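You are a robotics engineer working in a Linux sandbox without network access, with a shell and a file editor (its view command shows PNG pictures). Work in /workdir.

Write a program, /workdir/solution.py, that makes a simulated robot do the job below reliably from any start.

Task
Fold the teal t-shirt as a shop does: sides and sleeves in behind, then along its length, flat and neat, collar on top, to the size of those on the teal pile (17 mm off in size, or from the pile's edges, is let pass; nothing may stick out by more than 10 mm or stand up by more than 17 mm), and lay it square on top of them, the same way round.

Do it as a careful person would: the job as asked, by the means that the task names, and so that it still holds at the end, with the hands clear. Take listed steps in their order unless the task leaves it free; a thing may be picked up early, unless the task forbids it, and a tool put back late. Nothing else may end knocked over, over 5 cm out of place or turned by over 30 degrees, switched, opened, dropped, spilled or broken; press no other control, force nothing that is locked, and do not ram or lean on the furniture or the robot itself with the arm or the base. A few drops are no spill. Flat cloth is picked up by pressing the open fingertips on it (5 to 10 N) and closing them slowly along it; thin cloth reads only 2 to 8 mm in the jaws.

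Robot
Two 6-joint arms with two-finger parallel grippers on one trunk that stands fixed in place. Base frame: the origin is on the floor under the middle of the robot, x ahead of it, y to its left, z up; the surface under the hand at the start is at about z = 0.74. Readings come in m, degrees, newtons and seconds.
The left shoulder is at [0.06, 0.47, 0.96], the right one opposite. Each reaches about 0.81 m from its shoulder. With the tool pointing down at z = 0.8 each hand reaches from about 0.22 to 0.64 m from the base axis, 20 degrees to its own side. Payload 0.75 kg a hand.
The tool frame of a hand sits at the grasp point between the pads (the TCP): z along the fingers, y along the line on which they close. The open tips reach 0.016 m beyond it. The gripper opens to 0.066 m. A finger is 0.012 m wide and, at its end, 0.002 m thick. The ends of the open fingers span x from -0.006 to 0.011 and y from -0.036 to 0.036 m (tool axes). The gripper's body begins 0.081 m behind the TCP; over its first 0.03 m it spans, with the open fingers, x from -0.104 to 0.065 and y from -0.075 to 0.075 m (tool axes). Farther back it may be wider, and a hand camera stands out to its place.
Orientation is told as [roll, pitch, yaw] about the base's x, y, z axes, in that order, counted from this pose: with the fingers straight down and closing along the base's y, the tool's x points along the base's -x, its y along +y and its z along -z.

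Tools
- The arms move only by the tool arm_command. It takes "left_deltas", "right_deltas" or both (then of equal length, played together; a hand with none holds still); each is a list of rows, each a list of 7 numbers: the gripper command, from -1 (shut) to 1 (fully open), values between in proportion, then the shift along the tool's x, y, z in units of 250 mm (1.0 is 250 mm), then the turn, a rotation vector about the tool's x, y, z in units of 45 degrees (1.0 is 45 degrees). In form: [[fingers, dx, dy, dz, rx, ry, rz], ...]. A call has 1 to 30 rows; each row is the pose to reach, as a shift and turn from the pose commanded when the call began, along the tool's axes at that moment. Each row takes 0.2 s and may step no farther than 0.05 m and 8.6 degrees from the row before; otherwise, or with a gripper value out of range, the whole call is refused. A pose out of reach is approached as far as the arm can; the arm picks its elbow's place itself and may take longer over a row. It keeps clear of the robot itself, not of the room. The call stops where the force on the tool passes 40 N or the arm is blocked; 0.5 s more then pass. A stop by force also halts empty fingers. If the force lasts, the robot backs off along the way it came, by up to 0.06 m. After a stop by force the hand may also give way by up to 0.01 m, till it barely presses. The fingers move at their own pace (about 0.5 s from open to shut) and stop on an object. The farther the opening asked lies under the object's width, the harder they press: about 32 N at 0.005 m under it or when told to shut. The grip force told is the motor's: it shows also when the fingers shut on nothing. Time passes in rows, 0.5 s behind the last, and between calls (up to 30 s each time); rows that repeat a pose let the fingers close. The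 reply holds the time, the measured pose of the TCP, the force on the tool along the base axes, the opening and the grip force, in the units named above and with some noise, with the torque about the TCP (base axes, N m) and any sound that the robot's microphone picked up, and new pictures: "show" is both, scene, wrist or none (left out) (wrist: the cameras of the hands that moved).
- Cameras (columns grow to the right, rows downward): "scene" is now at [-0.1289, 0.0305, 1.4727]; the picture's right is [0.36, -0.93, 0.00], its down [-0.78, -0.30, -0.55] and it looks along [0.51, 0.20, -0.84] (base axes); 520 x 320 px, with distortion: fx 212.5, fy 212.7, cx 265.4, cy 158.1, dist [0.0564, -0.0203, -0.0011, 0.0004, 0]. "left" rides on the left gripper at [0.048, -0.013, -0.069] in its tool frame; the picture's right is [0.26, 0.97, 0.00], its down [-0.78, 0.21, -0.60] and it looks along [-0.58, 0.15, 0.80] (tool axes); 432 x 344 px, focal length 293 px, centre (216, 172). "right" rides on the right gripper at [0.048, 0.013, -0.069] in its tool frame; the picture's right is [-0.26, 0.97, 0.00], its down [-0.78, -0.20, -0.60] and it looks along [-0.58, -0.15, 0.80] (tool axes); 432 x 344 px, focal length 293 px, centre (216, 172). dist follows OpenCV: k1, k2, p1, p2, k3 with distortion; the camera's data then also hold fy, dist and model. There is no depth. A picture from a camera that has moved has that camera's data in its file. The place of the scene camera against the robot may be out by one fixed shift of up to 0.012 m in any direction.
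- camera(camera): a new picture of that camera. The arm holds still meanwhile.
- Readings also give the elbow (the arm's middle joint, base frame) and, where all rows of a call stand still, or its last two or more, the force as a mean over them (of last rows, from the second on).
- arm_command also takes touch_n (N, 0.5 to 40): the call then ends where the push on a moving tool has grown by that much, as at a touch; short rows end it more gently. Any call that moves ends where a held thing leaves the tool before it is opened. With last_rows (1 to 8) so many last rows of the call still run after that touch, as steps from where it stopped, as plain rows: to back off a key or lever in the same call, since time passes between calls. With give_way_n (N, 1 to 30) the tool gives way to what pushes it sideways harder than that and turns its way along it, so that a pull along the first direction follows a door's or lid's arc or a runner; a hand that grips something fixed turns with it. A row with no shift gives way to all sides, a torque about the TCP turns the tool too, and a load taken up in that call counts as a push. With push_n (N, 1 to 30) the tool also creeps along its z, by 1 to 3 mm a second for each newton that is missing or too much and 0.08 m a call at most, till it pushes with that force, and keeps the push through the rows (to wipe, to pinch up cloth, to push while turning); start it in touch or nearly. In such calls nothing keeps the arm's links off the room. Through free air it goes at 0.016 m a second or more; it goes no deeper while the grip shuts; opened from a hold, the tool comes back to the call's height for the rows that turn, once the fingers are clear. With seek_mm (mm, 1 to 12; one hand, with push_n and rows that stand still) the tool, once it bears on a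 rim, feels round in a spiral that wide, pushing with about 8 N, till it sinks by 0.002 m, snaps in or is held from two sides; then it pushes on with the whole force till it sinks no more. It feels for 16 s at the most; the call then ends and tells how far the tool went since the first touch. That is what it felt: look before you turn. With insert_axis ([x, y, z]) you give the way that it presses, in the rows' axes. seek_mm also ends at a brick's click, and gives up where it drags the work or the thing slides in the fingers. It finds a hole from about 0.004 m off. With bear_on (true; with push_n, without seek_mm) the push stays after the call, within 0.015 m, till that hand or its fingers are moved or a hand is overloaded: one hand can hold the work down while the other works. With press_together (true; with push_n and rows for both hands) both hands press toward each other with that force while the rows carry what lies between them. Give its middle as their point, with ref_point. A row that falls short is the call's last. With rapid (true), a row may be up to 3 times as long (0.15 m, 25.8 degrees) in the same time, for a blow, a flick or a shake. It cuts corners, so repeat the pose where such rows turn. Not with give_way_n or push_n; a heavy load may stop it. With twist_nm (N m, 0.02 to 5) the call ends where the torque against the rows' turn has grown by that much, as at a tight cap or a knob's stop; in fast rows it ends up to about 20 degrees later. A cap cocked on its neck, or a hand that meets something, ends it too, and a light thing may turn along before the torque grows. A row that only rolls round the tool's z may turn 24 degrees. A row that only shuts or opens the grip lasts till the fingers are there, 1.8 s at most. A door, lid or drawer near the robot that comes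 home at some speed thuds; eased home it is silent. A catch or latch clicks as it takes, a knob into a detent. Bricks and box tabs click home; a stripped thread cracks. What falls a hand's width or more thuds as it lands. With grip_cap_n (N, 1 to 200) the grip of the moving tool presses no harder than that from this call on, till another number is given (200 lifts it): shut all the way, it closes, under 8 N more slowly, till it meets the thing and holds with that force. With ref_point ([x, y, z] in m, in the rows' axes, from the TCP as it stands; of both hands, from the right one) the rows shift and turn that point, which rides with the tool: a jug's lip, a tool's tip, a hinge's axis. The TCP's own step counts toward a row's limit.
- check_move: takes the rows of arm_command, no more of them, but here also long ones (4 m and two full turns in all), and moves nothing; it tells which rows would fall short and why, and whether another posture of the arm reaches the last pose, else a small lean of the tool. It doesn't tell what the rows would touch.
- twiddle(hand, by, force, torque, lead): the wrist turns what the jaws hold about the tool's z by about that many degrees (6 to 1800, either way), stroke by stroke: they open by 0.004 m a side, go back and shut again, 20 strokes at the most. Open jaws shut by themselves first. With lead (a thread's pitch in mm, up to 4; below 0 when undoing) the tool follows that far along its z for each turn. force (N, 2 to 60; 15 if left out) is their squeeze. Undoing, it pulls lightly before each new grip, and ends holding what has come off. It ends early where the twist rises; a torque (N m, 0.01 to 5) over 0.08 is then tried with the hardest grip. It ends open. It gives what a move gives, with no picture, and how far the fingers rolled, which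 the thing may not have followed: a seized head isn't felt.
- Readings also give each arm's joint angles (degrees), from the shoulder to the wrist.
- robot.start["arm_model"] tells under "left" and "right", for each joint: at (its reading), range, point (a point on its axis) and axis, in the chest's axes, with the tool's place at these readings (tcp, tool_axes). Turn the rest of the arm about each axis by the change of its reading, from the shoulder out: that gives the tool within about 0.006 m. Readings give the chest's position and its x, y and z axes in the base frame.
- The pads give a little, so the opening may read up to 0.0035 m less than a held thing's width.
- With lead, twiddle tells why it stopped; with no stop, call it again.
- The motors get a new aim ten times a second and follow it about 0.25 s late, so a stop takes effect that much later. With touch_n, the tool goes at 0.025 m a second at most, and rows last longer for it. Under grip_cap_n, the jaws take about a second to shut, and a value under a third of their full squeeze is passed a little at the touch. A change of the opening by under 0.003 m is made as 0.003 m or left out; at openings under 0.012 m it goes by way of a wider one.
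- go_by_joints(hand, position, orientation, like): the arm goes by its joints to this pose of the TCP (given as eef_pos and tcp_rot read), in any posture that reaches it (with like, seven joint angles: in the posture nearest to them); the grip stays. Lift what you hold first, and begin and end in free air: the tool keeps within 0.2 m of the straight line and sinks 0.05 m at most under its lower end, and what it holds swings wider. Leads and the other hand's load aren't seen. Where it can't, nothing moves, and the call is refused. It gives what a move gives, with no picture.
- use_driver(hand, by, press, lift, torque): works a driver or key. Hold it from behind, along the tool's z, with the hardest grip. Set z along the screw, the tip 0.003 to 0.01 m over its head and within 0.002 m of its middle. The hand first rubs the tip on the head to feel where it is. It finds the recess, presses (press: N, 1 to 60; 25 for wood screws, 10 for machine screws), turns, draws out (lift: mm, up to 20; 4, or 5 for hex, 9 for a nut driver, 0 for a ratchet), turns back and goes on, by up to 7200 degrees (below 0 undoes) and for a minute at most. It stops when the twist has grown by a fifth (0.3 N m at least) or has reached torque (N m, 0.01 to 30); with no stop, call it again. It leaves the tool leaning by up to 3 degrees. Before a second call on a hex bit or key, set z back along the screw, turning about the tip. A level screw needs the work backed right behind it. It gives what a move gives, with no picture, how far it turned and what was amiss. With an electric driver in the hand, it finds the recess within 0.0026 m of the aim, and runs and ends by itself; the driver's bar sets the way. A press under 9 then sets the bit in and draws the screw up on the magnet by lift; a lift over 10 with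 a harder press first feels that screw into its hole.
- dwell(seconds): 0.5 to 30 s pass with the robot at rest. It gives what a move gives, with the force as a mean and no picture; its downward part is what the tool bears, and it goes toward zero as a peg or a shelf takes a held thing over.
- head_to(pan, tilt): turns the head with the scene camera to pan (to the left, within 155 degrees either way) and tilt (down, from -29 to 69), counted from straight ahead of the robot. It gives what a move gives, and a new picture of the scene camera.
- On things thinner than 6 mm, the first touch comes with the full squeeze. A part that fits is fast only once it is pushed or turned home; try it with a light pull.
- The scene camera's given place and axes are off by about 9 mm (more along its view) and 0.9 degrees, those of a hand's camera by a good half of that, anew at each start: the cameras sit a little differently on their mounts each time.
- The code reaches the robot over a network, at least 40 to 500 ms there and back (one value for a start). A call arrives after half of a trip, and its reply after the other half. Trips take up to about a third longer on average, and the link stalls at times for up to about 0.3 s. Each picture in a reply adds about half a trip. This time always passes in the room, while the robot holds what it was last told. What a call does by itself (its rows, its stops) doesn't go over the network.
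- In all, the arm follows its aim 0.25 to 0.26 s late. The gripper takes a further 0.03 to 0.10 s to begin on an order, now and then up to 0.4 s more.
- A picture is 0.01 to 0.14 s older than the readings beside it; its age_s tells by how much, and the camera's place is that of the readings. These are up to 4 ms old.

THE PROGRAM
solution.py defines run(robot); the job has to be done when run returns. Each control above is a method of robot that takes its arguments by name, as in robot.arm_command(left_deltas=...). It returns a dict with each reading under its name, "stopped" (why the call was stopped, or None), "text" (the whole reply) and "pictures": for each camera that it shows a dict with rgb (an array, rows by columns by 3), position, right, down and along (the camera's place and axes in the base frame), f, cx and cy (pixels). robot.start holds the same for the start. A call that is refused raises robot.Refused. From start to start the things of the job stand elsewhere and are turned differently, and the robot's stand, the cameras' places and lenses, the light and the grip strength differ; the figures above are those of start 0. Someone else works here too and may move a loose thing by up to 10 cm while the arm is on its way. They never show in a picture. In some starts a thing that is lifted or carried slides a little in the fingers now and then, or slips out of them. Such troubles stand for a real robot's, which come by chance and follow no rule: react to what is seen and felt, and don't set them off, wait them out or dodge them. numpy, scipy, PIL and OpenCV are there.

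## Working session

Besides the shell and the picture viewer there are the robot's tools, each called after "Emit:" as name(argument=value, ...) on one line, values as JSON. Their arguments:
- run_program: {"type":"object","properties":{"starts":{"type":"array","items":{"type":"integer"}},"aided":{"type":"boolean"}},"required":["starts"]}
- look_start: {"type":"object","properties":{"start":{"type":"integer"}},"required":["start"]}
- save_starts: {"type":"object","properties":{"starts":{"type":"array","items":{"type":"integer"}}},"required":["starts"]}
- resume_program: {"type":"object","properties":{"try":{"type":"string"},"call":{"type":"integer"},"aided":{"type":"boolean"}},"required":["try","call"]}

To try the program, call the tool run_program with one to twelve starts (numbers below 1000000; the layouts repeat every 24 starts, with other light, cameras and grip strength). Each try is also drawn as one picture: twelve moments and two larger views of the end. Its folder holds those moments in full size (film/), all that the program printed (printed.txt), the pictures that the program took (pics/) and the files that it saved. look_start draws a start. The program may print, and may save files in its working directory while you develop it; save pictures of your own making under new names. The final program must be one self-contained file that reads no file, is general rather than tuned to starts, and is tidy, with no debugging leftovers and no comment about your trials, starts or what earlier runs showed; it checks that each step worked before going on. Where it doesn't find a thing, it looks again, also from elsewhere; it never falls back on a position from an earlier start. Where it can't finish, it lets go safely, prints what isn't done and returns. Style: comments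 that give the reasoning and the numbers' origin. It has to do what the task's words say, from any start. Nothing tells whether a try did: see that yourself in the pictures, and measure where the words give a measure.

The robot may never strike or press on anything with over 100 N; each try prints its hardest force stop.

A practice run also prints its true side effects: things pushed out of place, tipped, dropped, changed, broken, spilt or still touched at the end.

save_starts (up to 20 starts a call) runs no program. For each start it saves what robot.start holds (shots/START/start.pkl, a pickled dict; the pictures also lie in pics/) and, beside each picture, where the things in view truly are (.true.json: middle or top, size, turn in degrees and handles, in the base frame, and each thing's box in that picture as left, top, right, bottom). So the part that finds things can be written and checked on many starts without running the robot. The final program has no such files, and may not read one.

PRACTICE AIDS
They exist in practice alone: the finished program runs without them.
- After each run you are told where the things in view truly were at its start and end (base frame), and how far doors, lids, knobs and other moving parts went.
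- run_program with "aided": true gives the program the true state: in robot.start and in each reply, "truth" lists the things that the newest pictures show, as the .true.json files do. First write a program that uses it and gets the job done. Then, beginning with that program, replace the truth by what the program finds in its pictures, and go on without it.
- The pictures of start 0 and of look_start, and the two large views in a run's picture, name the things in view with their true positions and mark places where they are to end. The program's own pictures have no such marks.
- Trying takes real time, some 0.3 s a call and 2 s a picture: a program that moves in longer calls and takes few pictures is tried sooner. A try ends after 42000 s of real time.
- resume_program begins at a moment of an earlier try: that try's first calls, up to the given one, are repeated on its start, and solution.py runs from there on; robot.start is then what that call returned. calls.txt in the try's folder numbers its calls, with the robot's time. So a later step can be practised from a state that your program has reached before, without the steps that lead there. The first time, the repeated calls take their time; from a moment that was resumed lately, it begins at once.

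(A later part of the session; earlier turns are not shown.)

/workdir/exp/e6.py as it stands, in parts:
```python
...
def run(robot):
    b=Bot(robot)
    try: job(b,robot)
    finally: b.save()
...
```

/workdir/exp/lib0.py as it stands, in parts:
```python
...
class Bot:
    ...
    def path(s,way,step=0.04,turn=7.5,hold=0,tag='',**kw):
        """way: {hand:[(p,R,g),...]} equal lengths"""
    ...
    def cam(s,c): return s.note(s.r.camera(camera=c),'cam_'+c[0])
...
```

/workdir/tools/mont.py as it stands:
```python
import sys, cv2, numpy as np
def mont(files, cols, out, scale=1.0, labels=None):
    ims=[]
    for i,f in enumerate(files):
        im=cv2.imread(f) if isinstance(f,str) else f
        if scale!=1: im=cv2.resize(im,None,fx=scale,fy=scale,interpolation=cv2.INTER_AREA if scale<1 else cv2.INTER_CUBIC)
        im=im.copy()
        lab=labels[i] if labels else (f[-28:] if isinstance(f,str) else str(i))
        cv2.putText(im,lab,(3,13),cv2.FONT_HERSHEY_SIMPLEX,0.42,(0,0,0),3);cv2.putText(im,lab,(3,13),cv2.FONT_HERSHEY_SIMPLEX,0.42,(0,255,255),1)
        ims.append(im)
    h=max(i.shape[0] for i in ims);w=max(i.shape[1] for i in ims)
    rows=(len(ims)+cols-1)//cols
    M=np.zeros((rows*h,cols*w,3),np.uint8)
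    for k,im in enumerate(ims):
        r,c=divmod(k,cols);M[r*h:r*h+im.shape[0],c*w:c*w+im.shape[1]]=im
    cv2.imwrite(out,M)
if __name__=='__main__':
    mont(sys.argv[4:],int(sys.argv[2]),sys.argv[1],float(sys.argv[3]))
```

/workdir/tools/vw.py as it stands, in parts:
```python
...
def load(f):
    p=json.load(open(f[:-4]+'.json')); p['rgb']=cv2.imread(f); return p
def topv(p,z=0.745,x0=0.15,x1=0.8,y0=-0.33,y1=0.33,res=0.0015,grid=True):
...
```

```bash
cd /workdir; cat exp/e6.py; cat tools/vw.py; cat tools/top.py; cat shots/0/pics/000_scene.true.json
```

```text
BATCH='e6'
def run(robot):
    b=Bot(robot)
    try: job(b,robot)
    finally: b.save()
def job(b,robot):
    k=variant()
    along=(0.09,0.125)[k%2]; high=(k//2)%2; style=(k//4)%3
    say('variant',k,'along',along,'high',high,'style',style)
    b.head(-8,45)
    pile=[t for t in things(b.last) if t['name'].startswith('folded')]
    stage1(b,robot,0.31,False,1)
    def frame():
        sh=shirt(b.last); oc=np.array(sh['own_corners'])[:,:2]
        u=oc[0]-oc[1]; w=np.linalg.norm(u); u/=w
        return oc,u,np.array([u[1],-u[0]]),w,np.array(sh['neck'])[:2]
    oc,u,a,w,neck=frame()
    if abs(w-0.32)>0.03: return
    P={'left':oc[0]-0.012*u-0.016*a,'right':oc[1]+0.012*u-0.016*a}
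    R={h:edge_ori(h,P[h],-SG[h]*20,u*SG[h]) for h in HANDS}
    if not epinch(b,P,R): return
    w=0.157
    b.path(seq({h:(b.pos(h)+[-0.02,0,0.06],None) for h in HANDS},both(0.35,w,1.1,40,40),both(0.21,w,1.23,50,50),both(0.21,w,1.17,45,50),both(0.57,w,0.82,28,25),both(0.635,w,0.77,28,20)),step=0.045,turn=8.4,tag='lay2')
    park(b)
    r=b.last; oc,u,a,w,neck=frame()
    C=outline(r['pictures']['scene'],(oc[0]+oc[1]+2*neck)/4)
    # shift so that the outline's hem corners meet the true ones
    C=C+(oc[0]+oc[1])/2-(C[np.argmax(C@(a+u))]+C[np.argmax(C@(a-u))])/2
    hem=(oc[0]+oc[1])/2; a=hem-neck; a/=np.linalg.norm(a); u=np.array([-a[1],a[0]])
    O=hem-0.43*a; al=(C-O)@a; la=(C-O)@u
    say('length',al.min(),al.max(),'hem',hem,'a',a)
    F=0.0905
    def sidefold(P,R,tag):
        if not epinch(b,P,R): return False
        for h in HANDS:
            p0=tip_of(b,h); l0=(P[h]-O)@u
            p1=np.r_[P[h]-u*2*(l0-SG[h]*F),0.753]
            while True:
                R1=edge_ori(h,p1,-SG[h]*(34 if tag=='hem' else 0),u*SG[h],roll=3,z=0.753)
                if -R1[2,2]>math.cos(math.radians(49)): break
                p1[0]-=0.003; say('short')
            way=arc(p0,p1,b.rot(h),R1,(abs(l0)-F)*(0.95 if high else 0.6))
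            b.path({h:way+leave(b,h,way[-1][0],R1)+[PARK[h]]},step=0.045,turn=8.4,tag=tag,show='scene')
        return True
    P={};R={}
    for h in HANDS:
        m=abs(al-along)<0.01; l=(la[m]*SG[h]).max(); say('sleeve',h,l)
        P[h]=O+a*along+u*SG[h]*(l-0.012); R[h]=edge_ori(h,P[h],0,u*SG[h])
    if not sidefold(P,R,'sleeve'): return
    C2=outline(b.last['pictures']['scene'],O+0.2*a)
    oc=frame()[0]
    P={'left':oc[0]-0.012*u-0.025*a,'right':oc[1]+0.012*u-0.025*a}
    R={h:edge_ori(h,P[h],-SG[h]*20,u*SG[h]) for h in HANDS}
    if not sidefold(P,R,'hem'): return
    b.path({'left':[([0.42,0.13,0.97],ori(-60,10))],'right':[([0.30,-0.13,0.97],ori(60,10))]},show='wrist',step=0.048,turn=8.4)
    oc,_,_,_,neck=frame()
    O=neck-0.018*a; hem=(oc[0]+oc[1])/2; L=(hem-O)@a; say('L',L)
    P={h:O+a*0.022+u*SG[h]*0.072 for h in HANDS}
    R={h:edge_ori(h,P[h],-SG[h]*70,-a,roll=4,lo=22) for h in HANDS}
    if not epinch(b,P,R,0.045): return
    way={}
    for h in HANDS:
        p1=np.r_[P[h]+a*(L-0.022-0.014),0.764]; R1=edge_ori(h,p1,-SG[h]*45,-a,roll=0,z=0.757)
        w_=arc(tip_of(b,h),p1,b.rot(h),R1,0.16 if high else 0.11,10)
        way[h]=w_+leave(b,h,w_[-1][0],R1)+[(np.array([0.5,0.25*SG[h],0.9]),None,None),PARK[h]]
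    b.path(way,step=0.045,turn=8.4,tag='length',show='scene')
    b.go('right',[0.46,-0.06,0.95],ori(50,10),show='wrist',step=0.048,turn=8.4)
    C=outline(b.last['pictures'].get('scene') or b.log[-2][1]['pictures']['scene'],O+0.3*a,0.75)
    C=C+np.array(shirt(b.last)['corners'])[:,:2].mean(0)-(C.max(0)+C.min(0))/2
    al=(C-O)@a; la=(C-O)@u; say('package',al.min(),al.max(),la.min(),la.max())
    cr=O+a*(al.min()+0.018)+u*np.mean([np.percentile(la,3),np.percentile(la,97)])
    h='right'; ya=math.degrees(math.atan2(a[1],a[0]))
    R0_=edge_ori(h,cr,ya+90,-a,roll=7)
    if not epinch(b,{h:cr},{h:R0_},0.06): return
    pile=[t for t in things(b.last)+pile if t['name'].startswith('folded') and t['centre'][2]>0.785][0]
    pa=math.radians(pile['yaw']+90); A=np.array([math.cos(pa),math.sin(pa),0]); pc=np.r_[pile['centre'][:2],0]
    p0=tip_of(b,h); a3=np.r_[a,0]; Z=np.array([0,0,1.])
    def W(tip,R): return (tcp(tip,R),R,None)
    Rh=ori(ya+90); Rp=ori(math.degrees(pa)+90); Rl=lean(Rp,-A,(25,45,10)[style])
    top=0.802
    b.path({h:[W(p0+0.03*Z,R0_),W(p0+0.12*Z+0.0*a3+[0,-0.05,0],Rh),W(p0+0.31*Z+[0,-0.12,0],Rh)]},step=0.04,turn=8.4,tag='lift',show='both')
    end=pc-A*(0.1145-0.006)+Z*(top+0.012)
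    if style==2: way=[W(pc+A*0.13+Z*(top+0.25),Rp),W(pc+A*0.125+Z*(top+0.21),Rp),W(end+0.05*A+0.04*Z,Rl),W(end,Rl)]
    else: way=[W(pc+A*0.16+Z*(top+0.25),lean(Rp,-A,15)),W(pc+A*0.15+Z*(top+0.16),lean(Rp,-A,15)),W(end+0.10*A+0.07*Z,Rl),W(end,Rl)]
    b.path({h:way},step=0.04,turn=8.4,tag='place',show='both')
    p,R=b.cmd[h]
    b.path({h:[(p+0.001*Z,R,G(0.02)),(p+0.002*Z,R,G(0.035)),(p+0.003*Z,R,None),(p-0.04*R[:,2]-0.02*A+0.02*Z,R,None),(pc-0.05*A+Z*1.0,ori(math.degrees(pa)+45,0),1)]},step=0.048,turn=8.4,tag='leave',show='both')
    b.go(h,[0.35,-0.1,1.0],ori(45),show='scene',step=0.048,turn=8.4)
import sys,json,cv2,numpy as np,re
sys.path.insert(0,'/workdir/tools')
from mont import mont
from top import project
def load(f):
    p=json.load(open(f[:-4]+'.json')); p['rgb']=cv2.imread(f); return p
def topv(p,z=0.745,x0=0.15,x1=0.8,y0=-0.33,y1=0.33,res=0.0015,grid=True):
    xs=np.arange(x1,x0,-res); ys=np.arange(y1,y0,-res)
    X,Y=np.meshgrid(xs,ys,indexing='ij')
    uv=project(p,np.stack([X,Y,np.full_like(X,z)],-1)).astype(np.float32)
    t=cv2.remap(p['rgb'],uv[...,0],uv[...,1],cv2.INTER_CUBIC)
    if grid:
        for x in np.arange(0.1,1,0.1):
            for y in np.arange(-0.8,0.5,0.1):
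                cv2.drawMarker(t,(int((y1-y)/res),int((x1-x)/res)),(255,255,255) if abs(y)>0.01 else (0,0,255),cv2.MARKER_CROSS,5)
    return t
def lab(f): return re.sub(r'.*start(\d+).*/(\d+)_(.).*',r's\1 \2\3',f)
if __name__=='__main__':
    # vw.py out cols res files  (env BOX=x0,x1,y0,y1 Z=)
    import os
    box=list(map(float,os.environ.get('BOX','0.15,0.8,-0.33,0.33').split(',')))
    fs=sys.argv[4:]
    mont([topv(load(f),float(os.environ.get('Z',0.745)),*box,res=float(sys.argv[3])) for f in fs],int(sys.argv[2]),sys.argv[1],1.0,[lab(f) for f in fs])
import pickle, numpy as np, cv2, sys
sys.path.insert(0,'tools')
from mont import mont
def project(p,P):
    d=P-np.array(p['position']); x=d@np.array(p['right']); y=d@np.array(p['down']); z=d@np.array(p['along'])
    x=x/z;y=y/z
    if 'dist' in p:
        k1,k2,p1,p2,k3=p['dist']; r2=x*x+y*y; f=1+k1*r2+k2*r2*r2+k3*r2**3
        x,y=x*f+2*p1*x*y+p2*(r2+2*x*x), y*f+p1*(r2+2*y*y)+2*p2*x*y
    return np.stack([x*p['f']+p['cx'], y*p.get('fy',p['f'])+p['cy']],-1)
def top(p,z=0.74,x0=0.0,x1=1.1,y0=-1.05,y1=0.65,res=0.004):
    xs=np.arange(x1,x0,-res); ys=np.arange(y1,y0,-res)
    X,Y=np.meshgrid(xs,ys,indexing='ij')
    uv=project(p,np.stack([X,Y,np.full_like(X,z)],-1)).astype(np.float32)
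    return cv2.remap(p['rgb'],uv[...,0],uv[...,1],cv2.INTER_CUBIC)
if __name__=='__main__':
    ims=[]
    for i in range(20):
        s=pickle.load(open(f'shots/{i}/start.pkl','rb')); s.update(s['pictures'])
        t=top(s['scene'])[...,::-1].copy()
        for x in np.arange(0.2,1.1,0.2): cv2.line(t,(0,int((1.1-x)/.004)),(t.shape[1],int((1.1-x)/.004)),(255,255,255),1)
        for y in np.arange(-0.8,0.6,0.4): cv2.line(t,(int((.65-y)/.004),0),(int((.65-y)/.004),t.shape[0]),(255,255,255),1)
        ims.append(t); print(i,s['scene']['position'],s['scene']['f'],s['left']['f'],s['right']['f'],s['left']['rgb'].shape,s['scene']['rgb'].shape,s['head pan, tilt'],s['chest position'])
    mont(ims,4,'v/m.png')
{"time_s": 0.0, "things": [{"name": "teal t-shirt", "centre": [0.423, 0.073, 0.768], "corners": [[0.364, 0.178, 0.753], [0.371, -0.026, 0.751], [0.516, -0.012, 0.747], [0.461, 0.165, 0.778]], "top_z": 0.813, "own_corners": [[0.37, 0.112, 0.742], [0.367, 0.02, 0.742], [0.386, -0.016, 0.741], [0.41, 0.166, 0.741]], "lies_open": 0.21, "neck": [0.51, 0.02, 0.742], "box": [278, 128, 333, 168]}, {"name": "folded teal t-shirt", "centre": [0.45, -0.392, 0.792], "size": [0.189, 0.229, 0.021], "yaw": -94.0, "tilt": 0, "foot_top_z": [0.782, 0.802], "box": [413, 146, 474, 211]}]}
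```

View /workdir/start0/pics/000_scene.png

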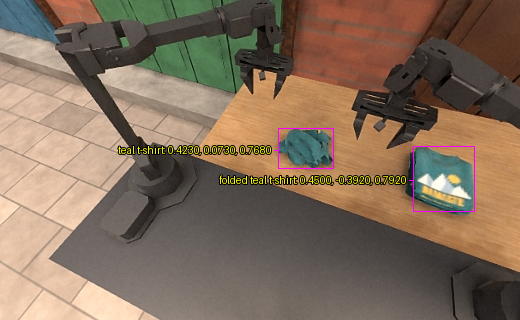

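```bash
cd /workdir; ls runs/008_start5/pics | head -80; cat runs/008_start5/log.txt | cut -c1-260 | head -120
```

```text
000_left.json
000_left.png
000_right.json
000_right.png
000_scene.json
000_scene.png
001_scene.json
001_scene.png
002_left.json
002_left.png
002_right.json
002_right.png
003_left.json
003_left.png
003_right.json
003_right.png
005_scene.json
005_scene.png
006_scene.json
006_scene.png
008_scene.json
008_scene.png
009_left.json
009_left.png
009_right.json
009_right.png
010_left.json
010_left.png
010_right.json
010_right.png
015_scene.json
015_scene.png
016_left.json
016_left.png
016_right.json
016_right.png
017_left.json
017_left.png
017_right.json
017_right.png
019_scene.json
019_scene.png
020_scene.json
020_scene.png
021_left.json
021_left.png
021_right.json
021_right.png
022_left.json
022_left.png
022_right.json
022_right.png
024_scene.json
024_scene.png
025_scene.json
025_scene.png
026_left.json
026_left.png
026_right.json
026_right.png
027_left.json
027_left.png
027_right.json
027_right.png
028_left.json
028_left.png
028_right.json
028_right.png
030_left.json
030_left.png
030_right.json
030_right.png
031_left.json
031_left.png
031_right.json
031_right.png
032_left.json
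032_left.png
032_right.json
032_right.png
variant 5 along 0.125 high 0 style 1
[1] head t=1.3 real=1 stop=None []
     shirt [[0.336, -0.052, 0.742], [0.369, -0.138, 0.742], [0.4, -0.164, 0.741], [0.352, 0.013, 0.741]] [0.501, -0.083, 0.742] 0.2 0.813
[2] down both t=3.9 real=6 stop=None []
     left [0.3195, 0.0005, 0.7846] [0.3, -14.9, -61.0] err [ 4. -2. 13.] F [-0.8, 0.2, 0.5] gap 0.056 0.1
     right [0.3916, -0.1638, 0.7803] [-0.2, -14.4, 43.0] err [6. 2. 8.] F [-0.7, -0.3, 0.4] gap 0.056 0.1
     shirt [[0.336, -0.052, 0.742], [0.37, -0.136, 0.741], [0.4, -0.164, 0.741], [0.352, 0.013, 0.741]] [0.501, -0.083, 0.742] 0.2 0.812
[3] pinch both t=7.4 real=46 stop=None []
     left [0.3215, -0.0039, 0.7602] [0.4, -14.8, -61.4] err [  5.  -7. -12.] F [-0.9, 1.8, 5.1] gap 0.0017 29.0
     right [0.3934, -0.1636, 0.7608] [-0.1, -14.2, 43.3] err [  8.   3. -11.] F [-3.6, -3.1, 6.9] gap 0.0017 28.5
     shirt [[0.336, -0.052, 0.742], [0.369, -0.136, 0.741], [0.402, -0.167, 0.741], [0.352, 0.013, 0.741]] [0.501, -0.083, 0.742] 0.2 0.812
[4] lift both t=10.4 real=108 stop=None []
     left [0.4519, 0.2208, 1.1604] [-1.4, -49.2, -48.9] err [  2.  -4. -10.] F [2.0, -1.4, 0.6] gap 0.0012 29.2
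     right [0.454, -0.2265, 1.163] [1.0, -49.4, 48.9] err [ 4. -2. -7.] F [2.9, 1.0, 0.7] gap 0.0017 29.2
     shirt [[0.421, 0.157, 0.873], [0.468, -0.124, 0.86], [0.467, -0.229, 1.129], [0.453, 0.233, 1.053]] [0.474, -0.017, 1.0] 0.16 1.167
[5] shake both t=12.5 real=151 stop=None []
     left [0.4472, 0.2214, 1.1482] [-2.3, -48.3, -48.4] err [ -3.  -4. -22.] F [-0.2, -0.4, -1.3] gap 0.0012 29.2
     right [0.4536, -0.2252, 1.1538] [1.7, -48.6, 48.5] err [  4.  -0. -16.] F [-0.9, 0.8, -2.6] gap 0.0017 29.1
     shirt [[0.452, 0.18, 0.856], [0.449, -0.128, 0.847], [0.464, -0.226, 1.118], [0.456, 0.234, 1.041]] [0.472, -0.017, 0.987] 0.18 1.157
[6] lay both t=16.5 real=237 stop=None []
     left [0.3111, 0.2181, 0.7724] [-0.5, -15.4, -50.1] err [ 1. -4.  0.] F [0.2, -0.6, 0.5] gap 0.0012 29.4
     right [0.3184, -0.2202, 0.7716] [0.0, -15.5, 49.9] err [ 8.  2. -0.] F [0.1, -0.6, 0.9] gap 0.0017 28.6
     shirt [[0.59, 0.195, 0.742], [0.601, -0.105, 0.742], [0.327, -0.228, 0.753], [0.405, 0.244, 0.751]] [0.469, -0.009, 0.746] 0.67 0.772
[7] park both t=18.7 real=255 stop=None []
     left [0.3252, 0.3567, 0.9173] [-1.2, -8.7, -34.7] err [ -5.  -3. -13.] F [-0.2, 0.5, -1.8] gap 0.0351 0.0
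     right [0.3265, -0.3588, 0.9183] [0.6, -8.9, 34.6] err [ -4.   1. -12.] F [0.8, 0.0, -1.0] gap 0.0348 0.0
     shirt [[0.588, 0.195, 0.742], [0.6, -0.105, 0.742], [0.347, -0.231, 0.749], [0.406, 0.243, 0.751]] [0.469, -0.009, 0.746] 0.69 0.763
[8] down both t=21.4 real=259 stop=None []
     left [0.5715, 0.1825, 0.7632] [-7.0, -2.1, -19.5] err [-1. -3. -5.] F [0.3, -0.2, 1.1] gap 0.0383 0.0
     right [0.5801, -0.1, 0.7638] [6.9, -13.3, 18.3] err [ 1. -2. -3.] F [-1.7, -0.8, 0.9] gap 0.0406 0.2
     shirt [[0.588, 0.195, 0.742], [0.598, -0.105, 0.742], [0.347, -0.231, 0.749], [0.406, 0.243, 0.751]] [0.469, -0.009, 0.746] 0.69 0.763
[9] pinch both t=28.9 real=355 stop=None []
     left [0.5719, 0.1807, 0.7572] [-7.1, -2.2, -19.5] err [ -0.  -5. -11.] F [-2.6, 1.9, 5.9] gap 0.0023 28.7
     right [0.5841, -0.0962, 0.7608] [6.9, -14.3, 18.3] err [ 5.  2. -6.] F [-2.5, -1.6, 5.0] gap 0.0038 10.5
     shirt [[0.579, 0.179, 0.745], [0.598, -0.099, 0.741], [0.347, -0.23, 0.749], [0.409, 0.243, 0.752]] [0.474, -0.009, 0.746] 0.66 0.763
[10] lay2 both t=35.5 real=421 stop=None []
     left [0.589, 0.149, 0.7855] [0.2, -27.3, -24.1] err [-14.  -8.  -9.] F [-2.6, 0.3, 1.1] gap 0.0023 29.4
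     right [0.5895, -0.1497, 0.7861] [0.4, -27.0, 23.3] err [-13.   7.  -9.] F [-2.5, 0.3, 0.9] gap 0.0038 10.8
     shirt [[0.602, 0.148, 0.776], [0.61, -0.151, 0.759], [0.32, -0.2, 0.741], [0.277, 0.217, 0.743]] [0.206, -0.025, 0.742] 0.92 0.785
[11] lay2 both t=36.3 real=428 stop=None []
     left [0.6208, 0.1461, 0.7638] [0.1, -27.8, -21.5] err [-14. -11.  -6.] F [-3.1, -0.3, 2.0] gap 0.0023 28.5
     right [0.6239, -0.1479, 0.7632] [0.3, -27.0, 20.6] err [-11.   9.  -7.] F [-3.2, -0.7, 2.0] gap 0.0038 10.1
     shirt [[0.634, 0.146, 0.754], [0.644, -0.154, 0.742], [0.347, -0.201, 0.741], [0.305, 0.218, 0.744]] [0.233, -0.025, 0.742] 0.94 0.772
[12] park both t=39.3 real=439 stop=None []
     left [0.3287, 0.358, 0.9264] [0.1, -10.2, -35.2] err [-1. -2. -4.] F [0.9, -1.3, -0.3] gap 0.0351 0.1
     right [0.329, -0.3606, 0.9263] [0.3, -9.9, 34.7] err [-1. -1. -4.] F [1.3, 1.2, 0.0] gap 0.0348 0.0
     shirt [[0.643, 0.152, 0.744], [0.65, -0.157, 0.742], [0.348, -0.201, 0.741], [0.306, 0.219, 0.743]] [0.234, -0.025, 0.742] 0.93 0.772
length 0.0028894446403007357 0.4339214435075106 hem [ 0.6465 -0.0025] a [0.99851571 0.05446449]
sleeve left 0.24047889213187862
sleeve right 0.1905167970732247
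[13] down both t=41.4 real=443 stop=None []
     left [0.3274, 0.2148, 0.7626] [-6.4, -0.4, 0.1] err [-2.  3. -5.] F [-1.3, 1.2, 0.3] gap 0.0412 0.1
     right [0.3498, -0.2002, 0.7681] [7.0, 0.3, -0.4] err [-2.  0.  0.] F [-0.6, -0.2, 1.0] gap 0.0406 0.1
     shirt [[0.643, 0.152, 0.744], [0.65, -0.157, 0.742], [0.349, -0.201, 0.741], [0.306, 0.219, 0.743]] [0.234, -0.025, 0.742] 0.93 0.77
[14] pinch both t=48.9 real=531 stop=None []
     left [0.3299, 0.2119, 0.758] [-6.9, -0.7, -0.2] err [  1.  -0. -10.] F [-1.2, 1.5, 5.4] gap 0.0026 10.8
     right [0.3498, -0.198, 0.7608] [7.1, 0.2, 0.0] err [-2.  2. -7.] F [-0.8, -0.6, 6.2] gap 0.0041 8.6
     shirt [[0.643, 0.152, 0.745], [0.65, -0.157, 0.742], [0.343, -0.197, 0.742], [0.309, 0.215, 0.741]] [0.236, -0.024, 0.742] 0.94 0.765
[15] sleeve left t=54.8 real=598 stop=None []
     left [0.3291, 0.3588, 0.9251] [-0.1, -9.8, -35.0] err [-1. -1. -5.] F [2.4, -1.3, 0.0] gap 0.0255 0.0
     shirt [[0.65, 0.087, 0.748], [0.65, -0.157, 0.742], [0.343, -0.197, 0.742], [0.337, -0.056, 0.763]] [0.235, -0.026, 0.742] 0.73 0.765
[16] sleeve right t=59.2 real=632 stop=None []
     right [0.329, -0.3577, 0.9285] [0.2, -9.3, 34.5] err [-1.  2. -2.] F [1.9, 1.2, -0.2] gap 0.0252 0.0
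     shirt [[0.65, 0.085, 0.748], [0.648, -0.084, 0.758], [0.338, -0.041, 0.766], [0.343, -0.049, 0.752]] [0.234, -0.028, 0.742] 0.55 0.781
[17] down both t=62.1 real=637 stop=None []
     left [0.6151, 0.0772, 0.7641] [-7.1, -32.1, -16.6] err [ 1. -1.  0.] F [-4.8, 3.4, 6.0] gap 0.0386 0.1
     right [0.6135, -0.0863, 0.7648] [7.4, -29.3, 16.3] err [ 2. -7.  0.] F [-4.4, -3.4, 6.6] gap 0.0403 0.0
     shirt [[0.652, 0.078, 0.749], [0.65, -0.085, 0.759], [0.34, -0.041, 0.767], [0.344, -0.048, 0.752]] [0.234, -0.028, 0.742] 0.55 0.781
[18] pinch both t=74.0 real=741 stop=None []
     left [0.6212, 0.0745, 0.7622] [-7.6, -32.8, -16.1] err [ 7. -4. -2.] F [-2.6, 0.9, 6.9] gap 0.0038 28.6
     right [0.6185, -0.0838, 0.7631] [7.8, -29.8, 16.0] err [ 7. -4. -2.] F [-4.6, -3.1, 6.1] gap 0.0029 6.3
     shirt [[0.651, 0.061, 0.748], [0.647, -0.076, 0.76], [0.345, -0.039, 0.767], [0.349, -0.046, 0.753]] [0.237, -0.026, 0.742] 0.54 0.781
[19] hem left t=79.2 real=777 stop=None []
     left [0.3307, 0.3558, 0.925] [-0.5, -9.6, -34.7] err [ 1. -4. -5.] F [1.8, -1.1, 0.1] gap 0.0246 0.0
     shirt [[0.641, 0.094, 0.749], [0.647, -0.075, 0.76], [0.345, -0.039, 0.768], [0.349, -0.046, 0.753]] [0.238, -0.026, 0.742] 0.56 0.781
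[20] hem right t=83.9 real=793 stop=None []
     right [0.3277, -0.3555, 0.9251] [0.4, -9.8, 35.2] err [-2.  5. -5.] F [1.0, 0.3, 0.7] gap 0.0255 0.1
     shirt [[0.661, 0.065, 0.747], [0.647, -0.107, 0.757], [0.346, -0.04, 0.768], [0.349, -0.047, 0.753]] [0.238, -0.025, 0.742] 0.57 0.781
[21]  both t=85.8 real=795 stop=None []
     left [0.4165, 0.1316, 0.9623] [-0.4, -8.8, -59.5] err [-4.  2. -8.] F [-2.2, 1.5, -0.5] gap 0.0246 0.2
     right [0.2981, -0.1343, 0.9625] [0.1, -8.8, 60.0] err [-2. -4. -7.] F [-0.7, -1.1, -0.6] gap 0.0255 0.2
     shirt [[0.661, 0.065, 0.747], [0.647, -0.107, 0.757], [0.346, -0.04, 0.768], [0.349, -0.047, 0.753]] [0.238, -0.025, 0.742] 0.57 0.781
L 0.43360039247191307
[22] down both t=87.9 real=796 stop=None ["left hand out of reach, approached as far as the arm can: row 7 (row 7: the arm would meet the robot's body; short by 0.016 m and 0.0 degrees)"]
     left [0.232, 0.0549, 0.8103] [4.2, -23.0, -71.5] err [-1. -1. 44.] F [0.1, -0.4, 0.5] gap 0.0449 0.1
     right [0.2421, -0.1062, 0.7938] [-4.3, -23.3, 71.6] err [ 1. -1. 28.] F [0.8, 0.6, 0.3] gap 0.0452 0.0
     shirt [[0.661, 0.065, 0.747], [0.647, -0.107, 0.757], [0.346, -0.04, 0.768], [0.349, -0.047, 0.753]] [0.238, -0.025, 0.742] 0.57 0.781
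[23] pinch both t=90.0 real=800 stop=stopped in row 8 (right hand): the force on the tool passed its limit at 48 N (the readings are from after the stop) (hand on the robot's body); the commanded pose is now the measured one []
     left [0.2343, 0.0543, 0.7755] [3.9, -23.0, -70.9] err [ 1. -1.  9.] F [1.0, -0.9, 3.9] gap 0.0 22.8
     right [0.2431, -0.101, 0.7812] [-4.5, -24.8, 72.0] err [ 2.  4. 15.] F [0.0, -3.9, 6.6] gap 0.0 0.1
     shirt [[0.661, 0.065, 0.747], [0.647, -0.107, 0.757], [0.346, -0.04, 0.768], [0.349, -0.047, 0.753]] [0.238, -0.025, 0.742] 0.57 0.781
[24] down both t=91.1 real=805 stop=stopped in row 2 (left hand): the arm was blocked (hand on the robot's body); the commanded pose is now the measured one ["left hand out of reach, approached as far as the arm can: row 2 (row 2: the arm would meet the robot'
     left [0.2351, 0.0545, 0.7762] [4.0, -22.9, -71.0] err [ 2. -1. 10.] F [0.6, 0.3, -0.3] gap 0.0447 0.0
     right [0.2424, -0.1028, 0.7803] [-4.4, -24.0, 71.4] err [ 1.  2. 14.] F [-1.8, -2.3, 6.5] gap 0.0447 0.0
     shirt [[0.661, 0.065, 0.747], [0.647, -0.107, 0.757], [0.346, -0.04, 0.768], [0.35, -0.047, 0.753]] [0.239, -0.023, 0.742] 0.57 0.781
[25] pinch both t=93.6 real=814 stop=None []
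     left [0.2368, 0.0507, 0.7761] [4.0, -24.1, -70.9] err [ 3. -5. 10.] F [2.8, -0.1, 7.4] gap 0.0 22.0
     right [0.2432, -0.0996, 0.781] [-3.8, -25.9, 70.7] err [ 2.  6. 15.] F [0.1, 0.9, 8.2] gap 0.0 22.7
     shirt [[0.661, 0.065, 0.747], [0.647, -0.107, 0.757], [0.346, -0.04, 0.768], [0.35, -0.047, 0.753]] [0.239, -0.023, 0.742] 0.58 0.781
[26] down both t=94.8 real=819 stop=None ["left hand out of reach, approached as far as the arm can: row 2 (row 2: the arm would meet the robot's body; short by 0.01 m and 0.0 degrees)", "right hand out of reach, approached as far as the arm can: row 2 (row 2:
     left [0.2349, 0.0554, 0.7758] [3.7, -23.5, -70.2] err [ 1. -0. 10.] F [4.5, -4.7, 3.8] gap 0.0441 0.0
     right [0.242, -0.1027, 0.7804] [-3.8, -24.8, 70.6] err [ 1.  3. 14.] F [2.1, 4.9, 6.5] gap 0.0449 0.0
     shirt [[0.661, 0.065, 0.747], [0.647, -0.107, 0.757], [0.346, -0.04, 0.768], [0.35, -0.047, 0.753]] [0.239, -0.022, 0.742] 0.57 0.781
[27] pinch both t=97.2 real=828 stop=None []
     left [0.235, 0.0541, 0.7759] [3.9, -24.3, -70.7] err [ 2. -1. 10.] F [4.2, -4.1, 9.6] gap 0.0 22.6
     right [0.2425, -0.1023, 0.7809] [-3.8, -26.1, 70.1] err [ 1.  3. 15.] F [3.0, 7.6, 10.8] gap 0.0 21.7
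     shirt [[0.661, 0.065, 0.747], [0.647, -0.107, 0.757], [0.346, -0.04, 0.768], [0.35, -0.047, 0.753]] [0.239, -0.022, 0.742] 0.57 0.781
```

```bash
cd /workdir; python tools/vw.py v/m.png 5 0.002 runs/008_start5/pics/0{08,15,19,20,24,25}_scene.png; python tools/mont.py v/m2.png 3 1.0 runs/008_start5/pics/0{16,21,22}_left.png runs/008_start5/pics/0{16,21,22}_right.png runs/008_start5/pics/026_left.png runs/008_start5/pics/026_right.png
```

```text
(no output)
```

View /workdir/v/m.png

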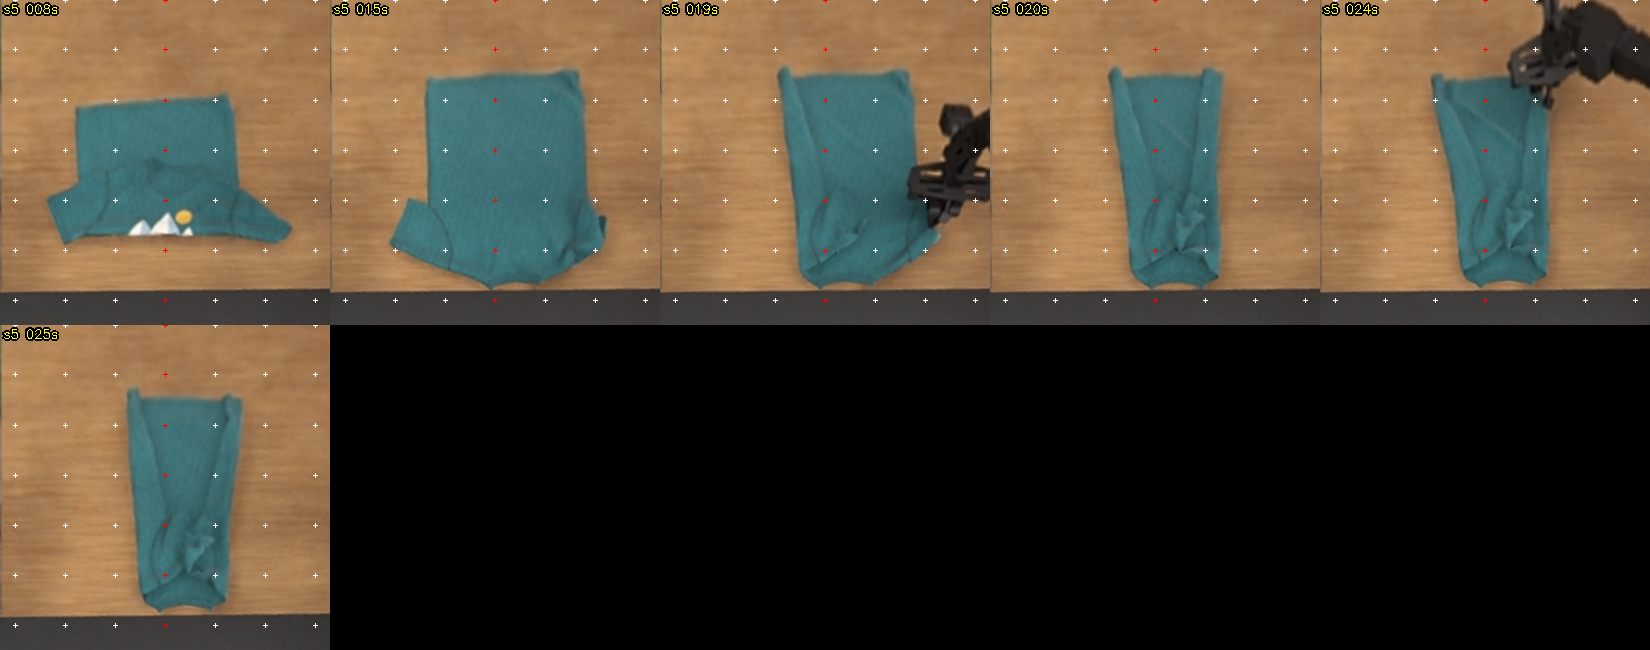

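View /workdir/v/m2.png

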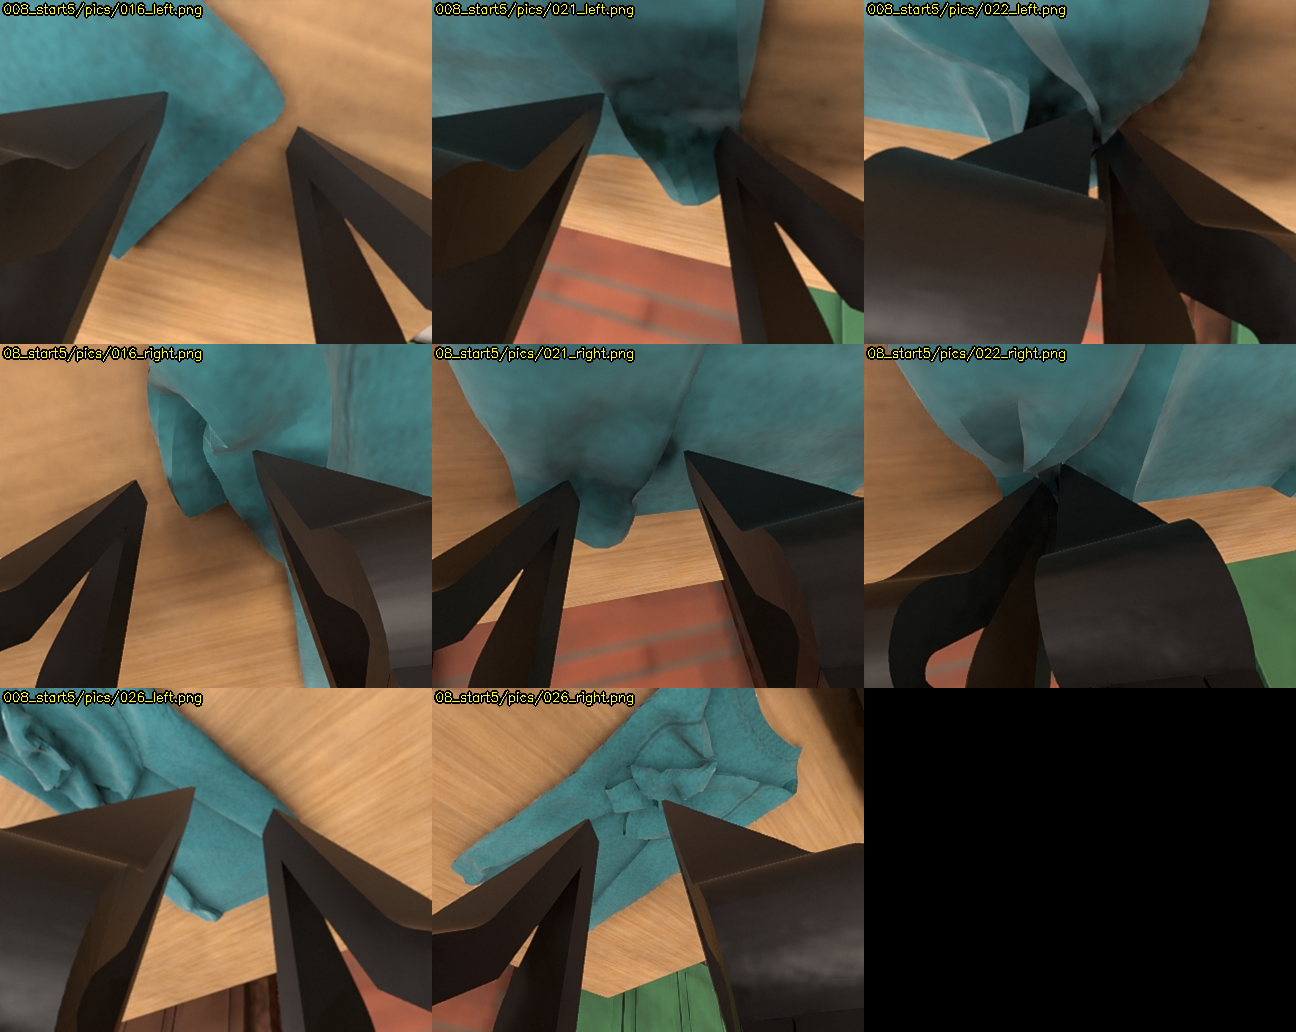

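```bash
cd /workdir; for s in 0 1 2 3 4 5 6 7 8 9 10 11; do head -1 runs/008_start$s/log.txt; grep -A3 'sleeve right t' runs/008_start$s/log.txt | grep shirt | cut -c1-200; done; python - <<'E'
import glob,re,subprocess,pickle
fs=[]
for s in range(12):
    try: L=pickle.load(open(f'runs/008_start{s}/log.pkl','rb'))
    except: continue
    for tag,r,c in L:
        if tag==' both' and 'right' in r['pictures']:
            import cv2
            cv2.imwrite(f'v/s{s}_r.png',r['pictures']['right']['rgb'][:230,:,::-1]); fs.append(f'v/s{s}_r.png')
subprocess.run(['python','tools/mont.py','v/m.png','2','2.0']+fs)
E
```

```text
variant 7 along 0.125 high 1 style 1
     shirt [[0.636, 0.141, 0.754], [0.637, -0.118, 0.757], [0.347, -0.049, 0.763], [0.333, -0.045, 0.75]] [0.241, 0.001, 0.742] 0.58 0.785
variant 3 along 0.125 high 1 style 0
variant 10 along 0.09 high 1 style 2
     shirt [[0.605, 0.145, 0.745], [0.625, -0.119, 0.758], [0.305, -0.026, 0.77], [0.297, 0.023, 0.758]] [0.227, -0.006, 0.742] 0.54 0.79
variant 2 along 0.09 high 1 style 0
     shirt [[0.629, 0.143, 0.754], [0.639, -0.114, 0.759], [0.338, -0.03, 0.781], [0.314, -0.013, 0.757]] [0.229, -0.013, 0.742] 0.59 0.784
variant 6 along 0.09 high 1 style 1
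     shirt [[0.658, 0.149, 0.75], [0.662, -0.099, 0.758], [0.348, -0.051, 0.759], [0.321, 0.231, 0.743]] [0.24, -0.011, 0.742] 0.79 0.776
variant 5 along 0.125 high 0 style 1
     shirt [[0.65, 0.085, 0.748], [0.648, -0.084, 0.758], [0.338, -0.041, 0.766], [0.343, -0.049, 0.752]] [0.234, -0.028, 0.742] 0.55 0.781
variant 9 along 0.125 high 0 style 2
     shirt [[0.655, 0.114, 0.76], [0.6, -0.144, 0.742], [0.35, 0.002, 0.763], [0.345, -0.015, 0.748]] [0.232, 0.0, 0.742] 0.57 0.775
variant 11 along 0.125 high 1 style 2
     shirt [[0.665, 0.078, 0.748], [0.612, -0.143, 0.749], [0.344, 0.011, 0.755], [0.359, -0.018, 0.747]] [0.233, -0.006, 0.742] 0.59 0.784
variant 0 along 0.09 high 0 style 0
     shirt [[0.661, 0.093, 0.749], [0.637, -0.114, 0.752], [0.315, -0.046, 0.75], [0.353, 0.006, 0.754]] [0.234, -0.003, 0.742] 0.58 0.778
variant 8 along 0.09 high 0 style 2
     shirt [[0.651, 0.11, 0.754], [0.643, -0.102, 0.757], [0.319, -0.062, 0.758], [0.334, 0.029, 0.77]] [0.233, -0.019, 0.743] 0.58 0.775
variant 1 along 0.125 high 0 style 0
variant 4 along 0.09 high 0 style 1
     shirt [[0.659, 0.083, 0.752], [0.646, -0.121, 0.758], [0.312, -0.075, 0.756], [0.315, 0.002, 0.757]] [0.235, -0.028, 0.742] 0.6 0.773
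```

View /workdir/v/m.png

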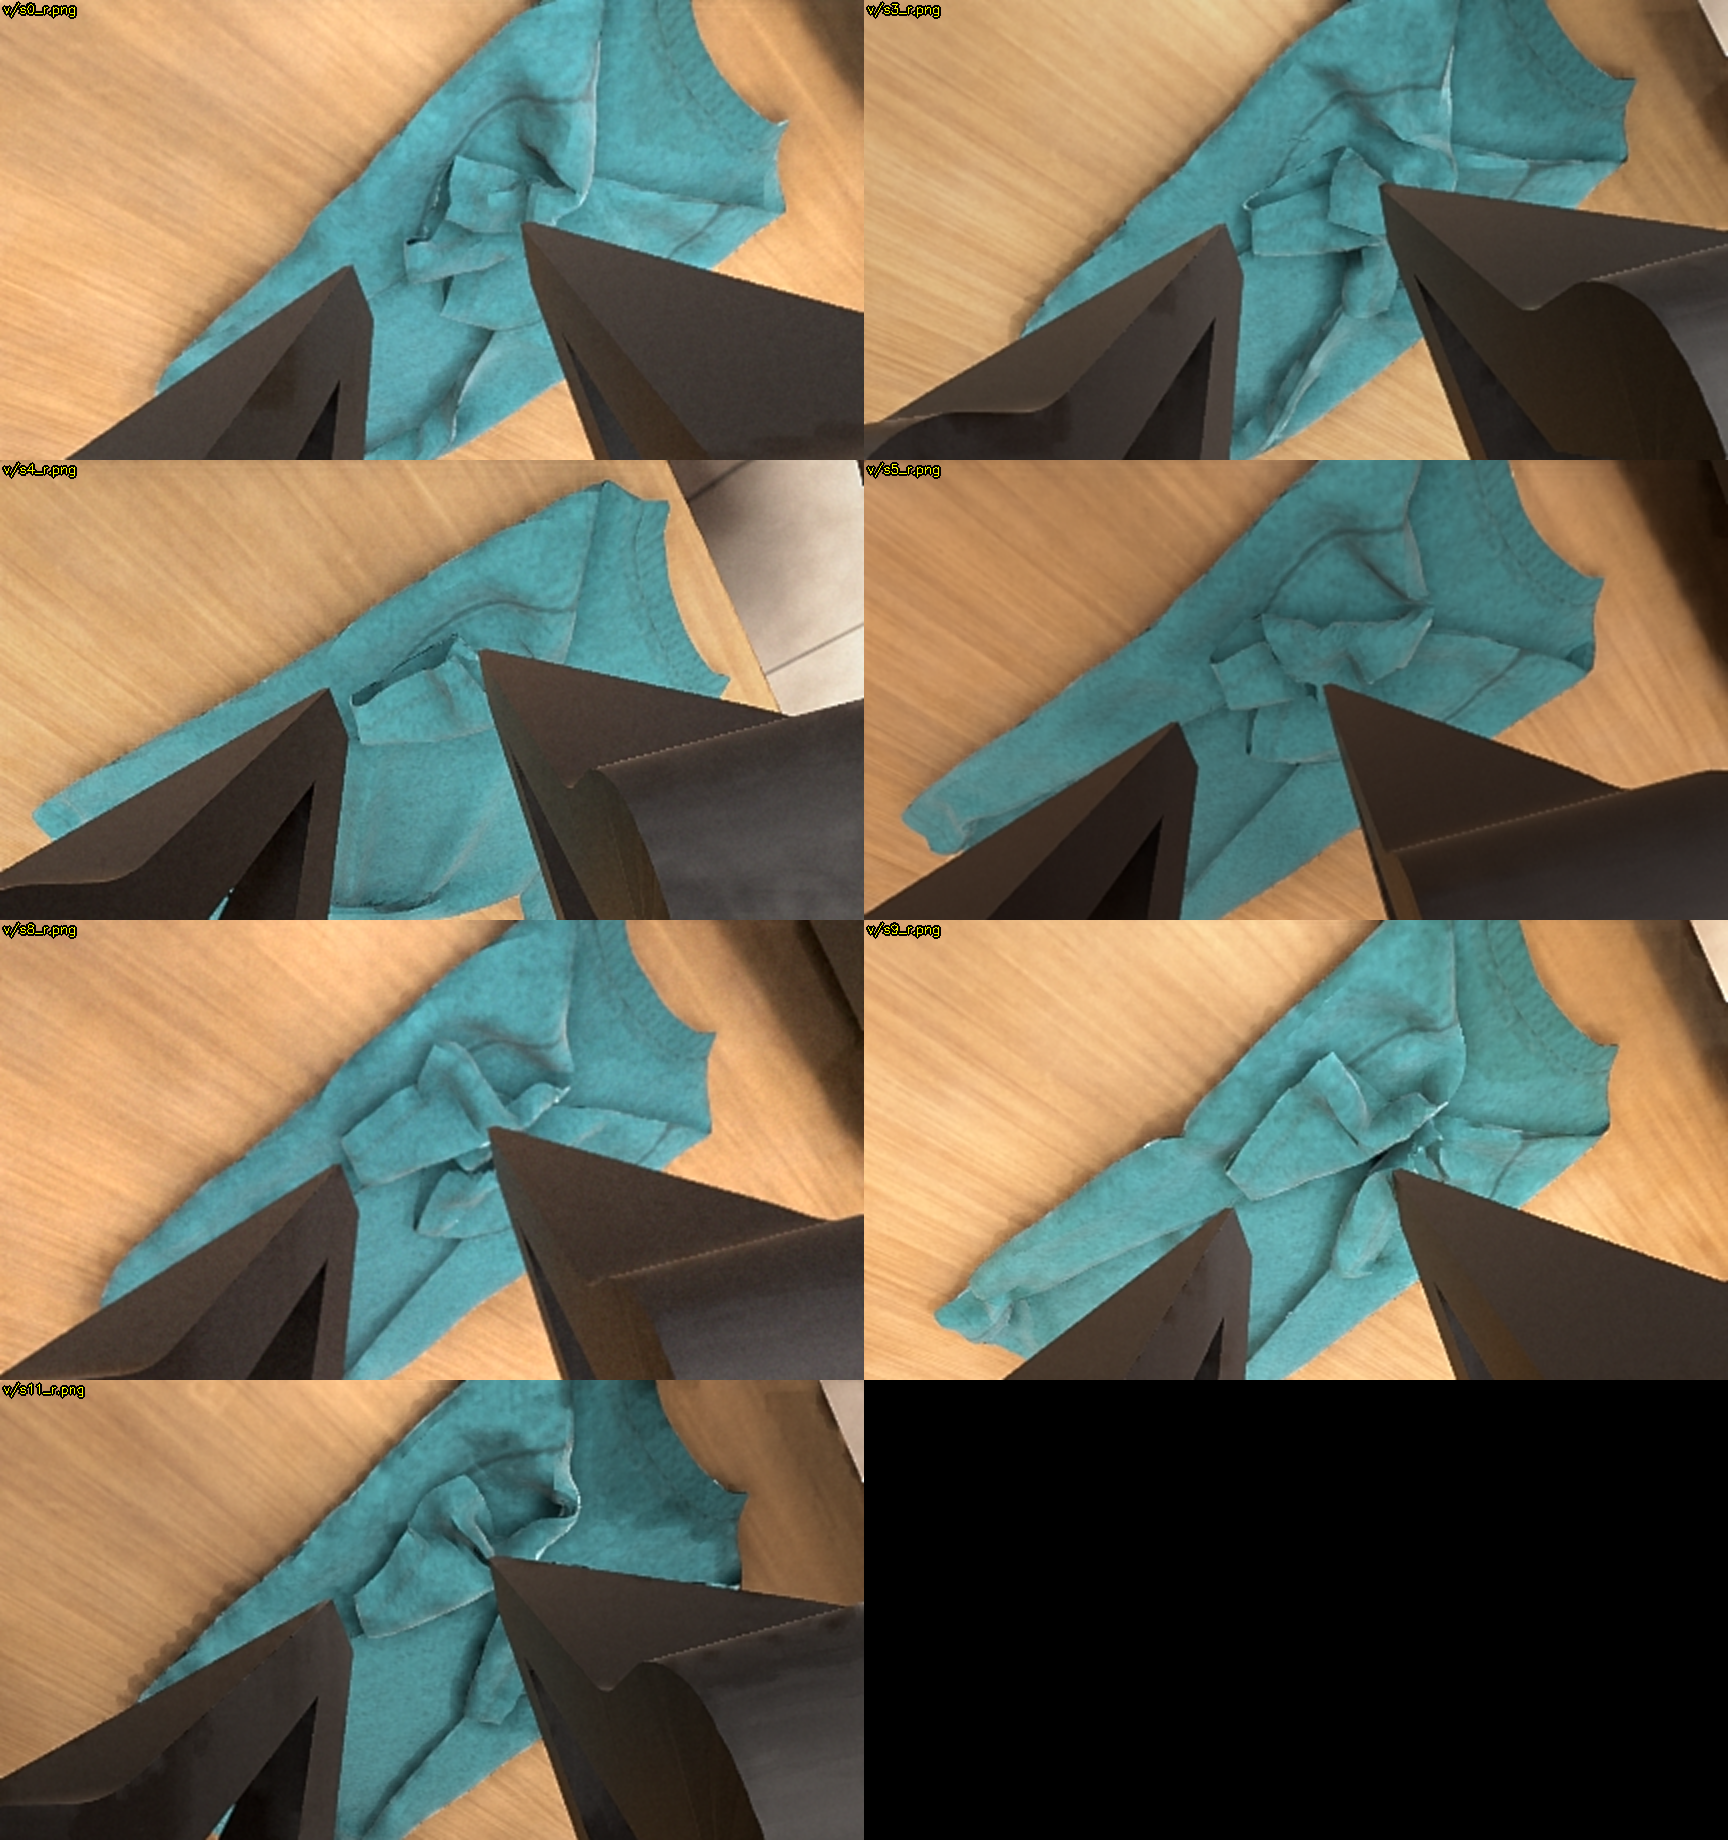

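```bash
cd /workdir; cat > tools/pics.py <<'E'
# pics.py out cols scale run cam tagregex[:k] [starts]   -> montage of pictures in log.pkl; cam 'top' = rectified scene
import sys,pickle,re,glob,os,cv2,numpy as np
sys.path.insert(0,'/workdir/tools')
from mont import mont
from vw import topv
out,cols,scale,run=sys.argv[1],int(sys.argv[2]),float(sys.argv[3]),sys.argv[4]
specs=sys.argv[5].split(',')
ds=sorted(glob.glob(f'/workdir/runs/{run}_start*'),key=lambda d:int(d.split('start')[-1]))
if len(sys.argv)>6: ds=[f'/workdir/runs/{run}_start{s}' for s in sys.argv[6].split(',')]
box=list(map(float,os.environ.get('BOX','0.18,0.72,-0.29,0.29').split(',')))
crop=os.environ.get('CROP')
ims=[];labs=[]
for d in ds:
    try: L=pickle.load(open(d+'/log.pkl','rb'))
    except Exception as e: continue
    v=open(d+'/log.txt').readline().split()[1:2]
    for sp in specs:
        cam,tag,*k=sp.split(':')
        c={'top':'scene','s':'scene','l':'left','r':'right','tl':'left','tr':'right'}[cam]
        hits=[(t,r['pictures'][c]) for t,r,_ in L if re.search(tag,t) and c in (r.get('pictures') or {})]
        if k:
            try: hits=[hits[int(k[0])]]
            except IndexError: hits=[]
        if not hits and len(specs)>1 and ims: ims.append(np.zeros_like(ims[-1])); labs.append('')
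        for t,p in hits:
            p=dict(p); p['rgb']=np.ascontiguousarray(p['rgb'][...,::-1])
            if cam[0]=='t': im=topv(p,float(os.environ.get('Z',0.745)),*box,res=0.002/scale)
            else:
                im=p['rgb']
                if crop: x0,y0,x1,y1=map(int,crop.split(',')); im=im[y0:y1,x0:x1]
                im=cv2.resize(im,None,fx=scale,fy=scale,interpolation=cv2.INTER_AREA if scale<1 else cv2.INTER_CUBIC)
            ims.append(im); labs.append(f"s{d.split('start')[-1]} v{''.join(v)} {t}")
mont(ims,cols,out,1.0,labs)
E
cat tools/mont.py; python tools/pics.py v/m.png 4 1.4 008 top:park:1
```

```text
import sys, cv2, numpy as np
def mont(files, cols, out, scale=1.0, labels=None):
    ims=[]
    for i,f in enumerate(files):
        im=cv2.imread(f) if isinstance(f,str) else f
        if scale!=1: im=cv2.resize(im,None,fx=scale,fy=scale,interpolation=cv2.INTER_AREA if scale<1 else cv2.INTER_CUBIC)
        im=im.copy()
        lab=labels[i] if labels else (f[-28:] if isinstance(f,str) else str(i))
        cv2.putText(im,lab,(3,13),cv2.FONT_HERSHEY_SIMPLEX,0.42,(0,0,0),3);cv2.putText(im,lab,(3,13),cv2.FONT_HERSHEY_SIMPLEX,0.42,(0,255,255),1)
        ims.append(im)
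    h=max(i.shape[0] for i in ims);w=max(i.shape[1] for i in ims)
    rows=(len(ims)+cols-1)//cols
    M=np.zeros((rows*h,cols*w,3),np.uint8)
    for k,im in enumerate(ims):
        r,c=divmod(k,cols);M[r*h:r*h+im.shape[0],c*w:c*w+im.shape[1]]=im
    cv2.imwrite(out,M)
if __name__=='__main__':
    mont(sys.argv[4:],int(sys.argv[2]),sys.argv[1],float(sys.argv[3]))
```

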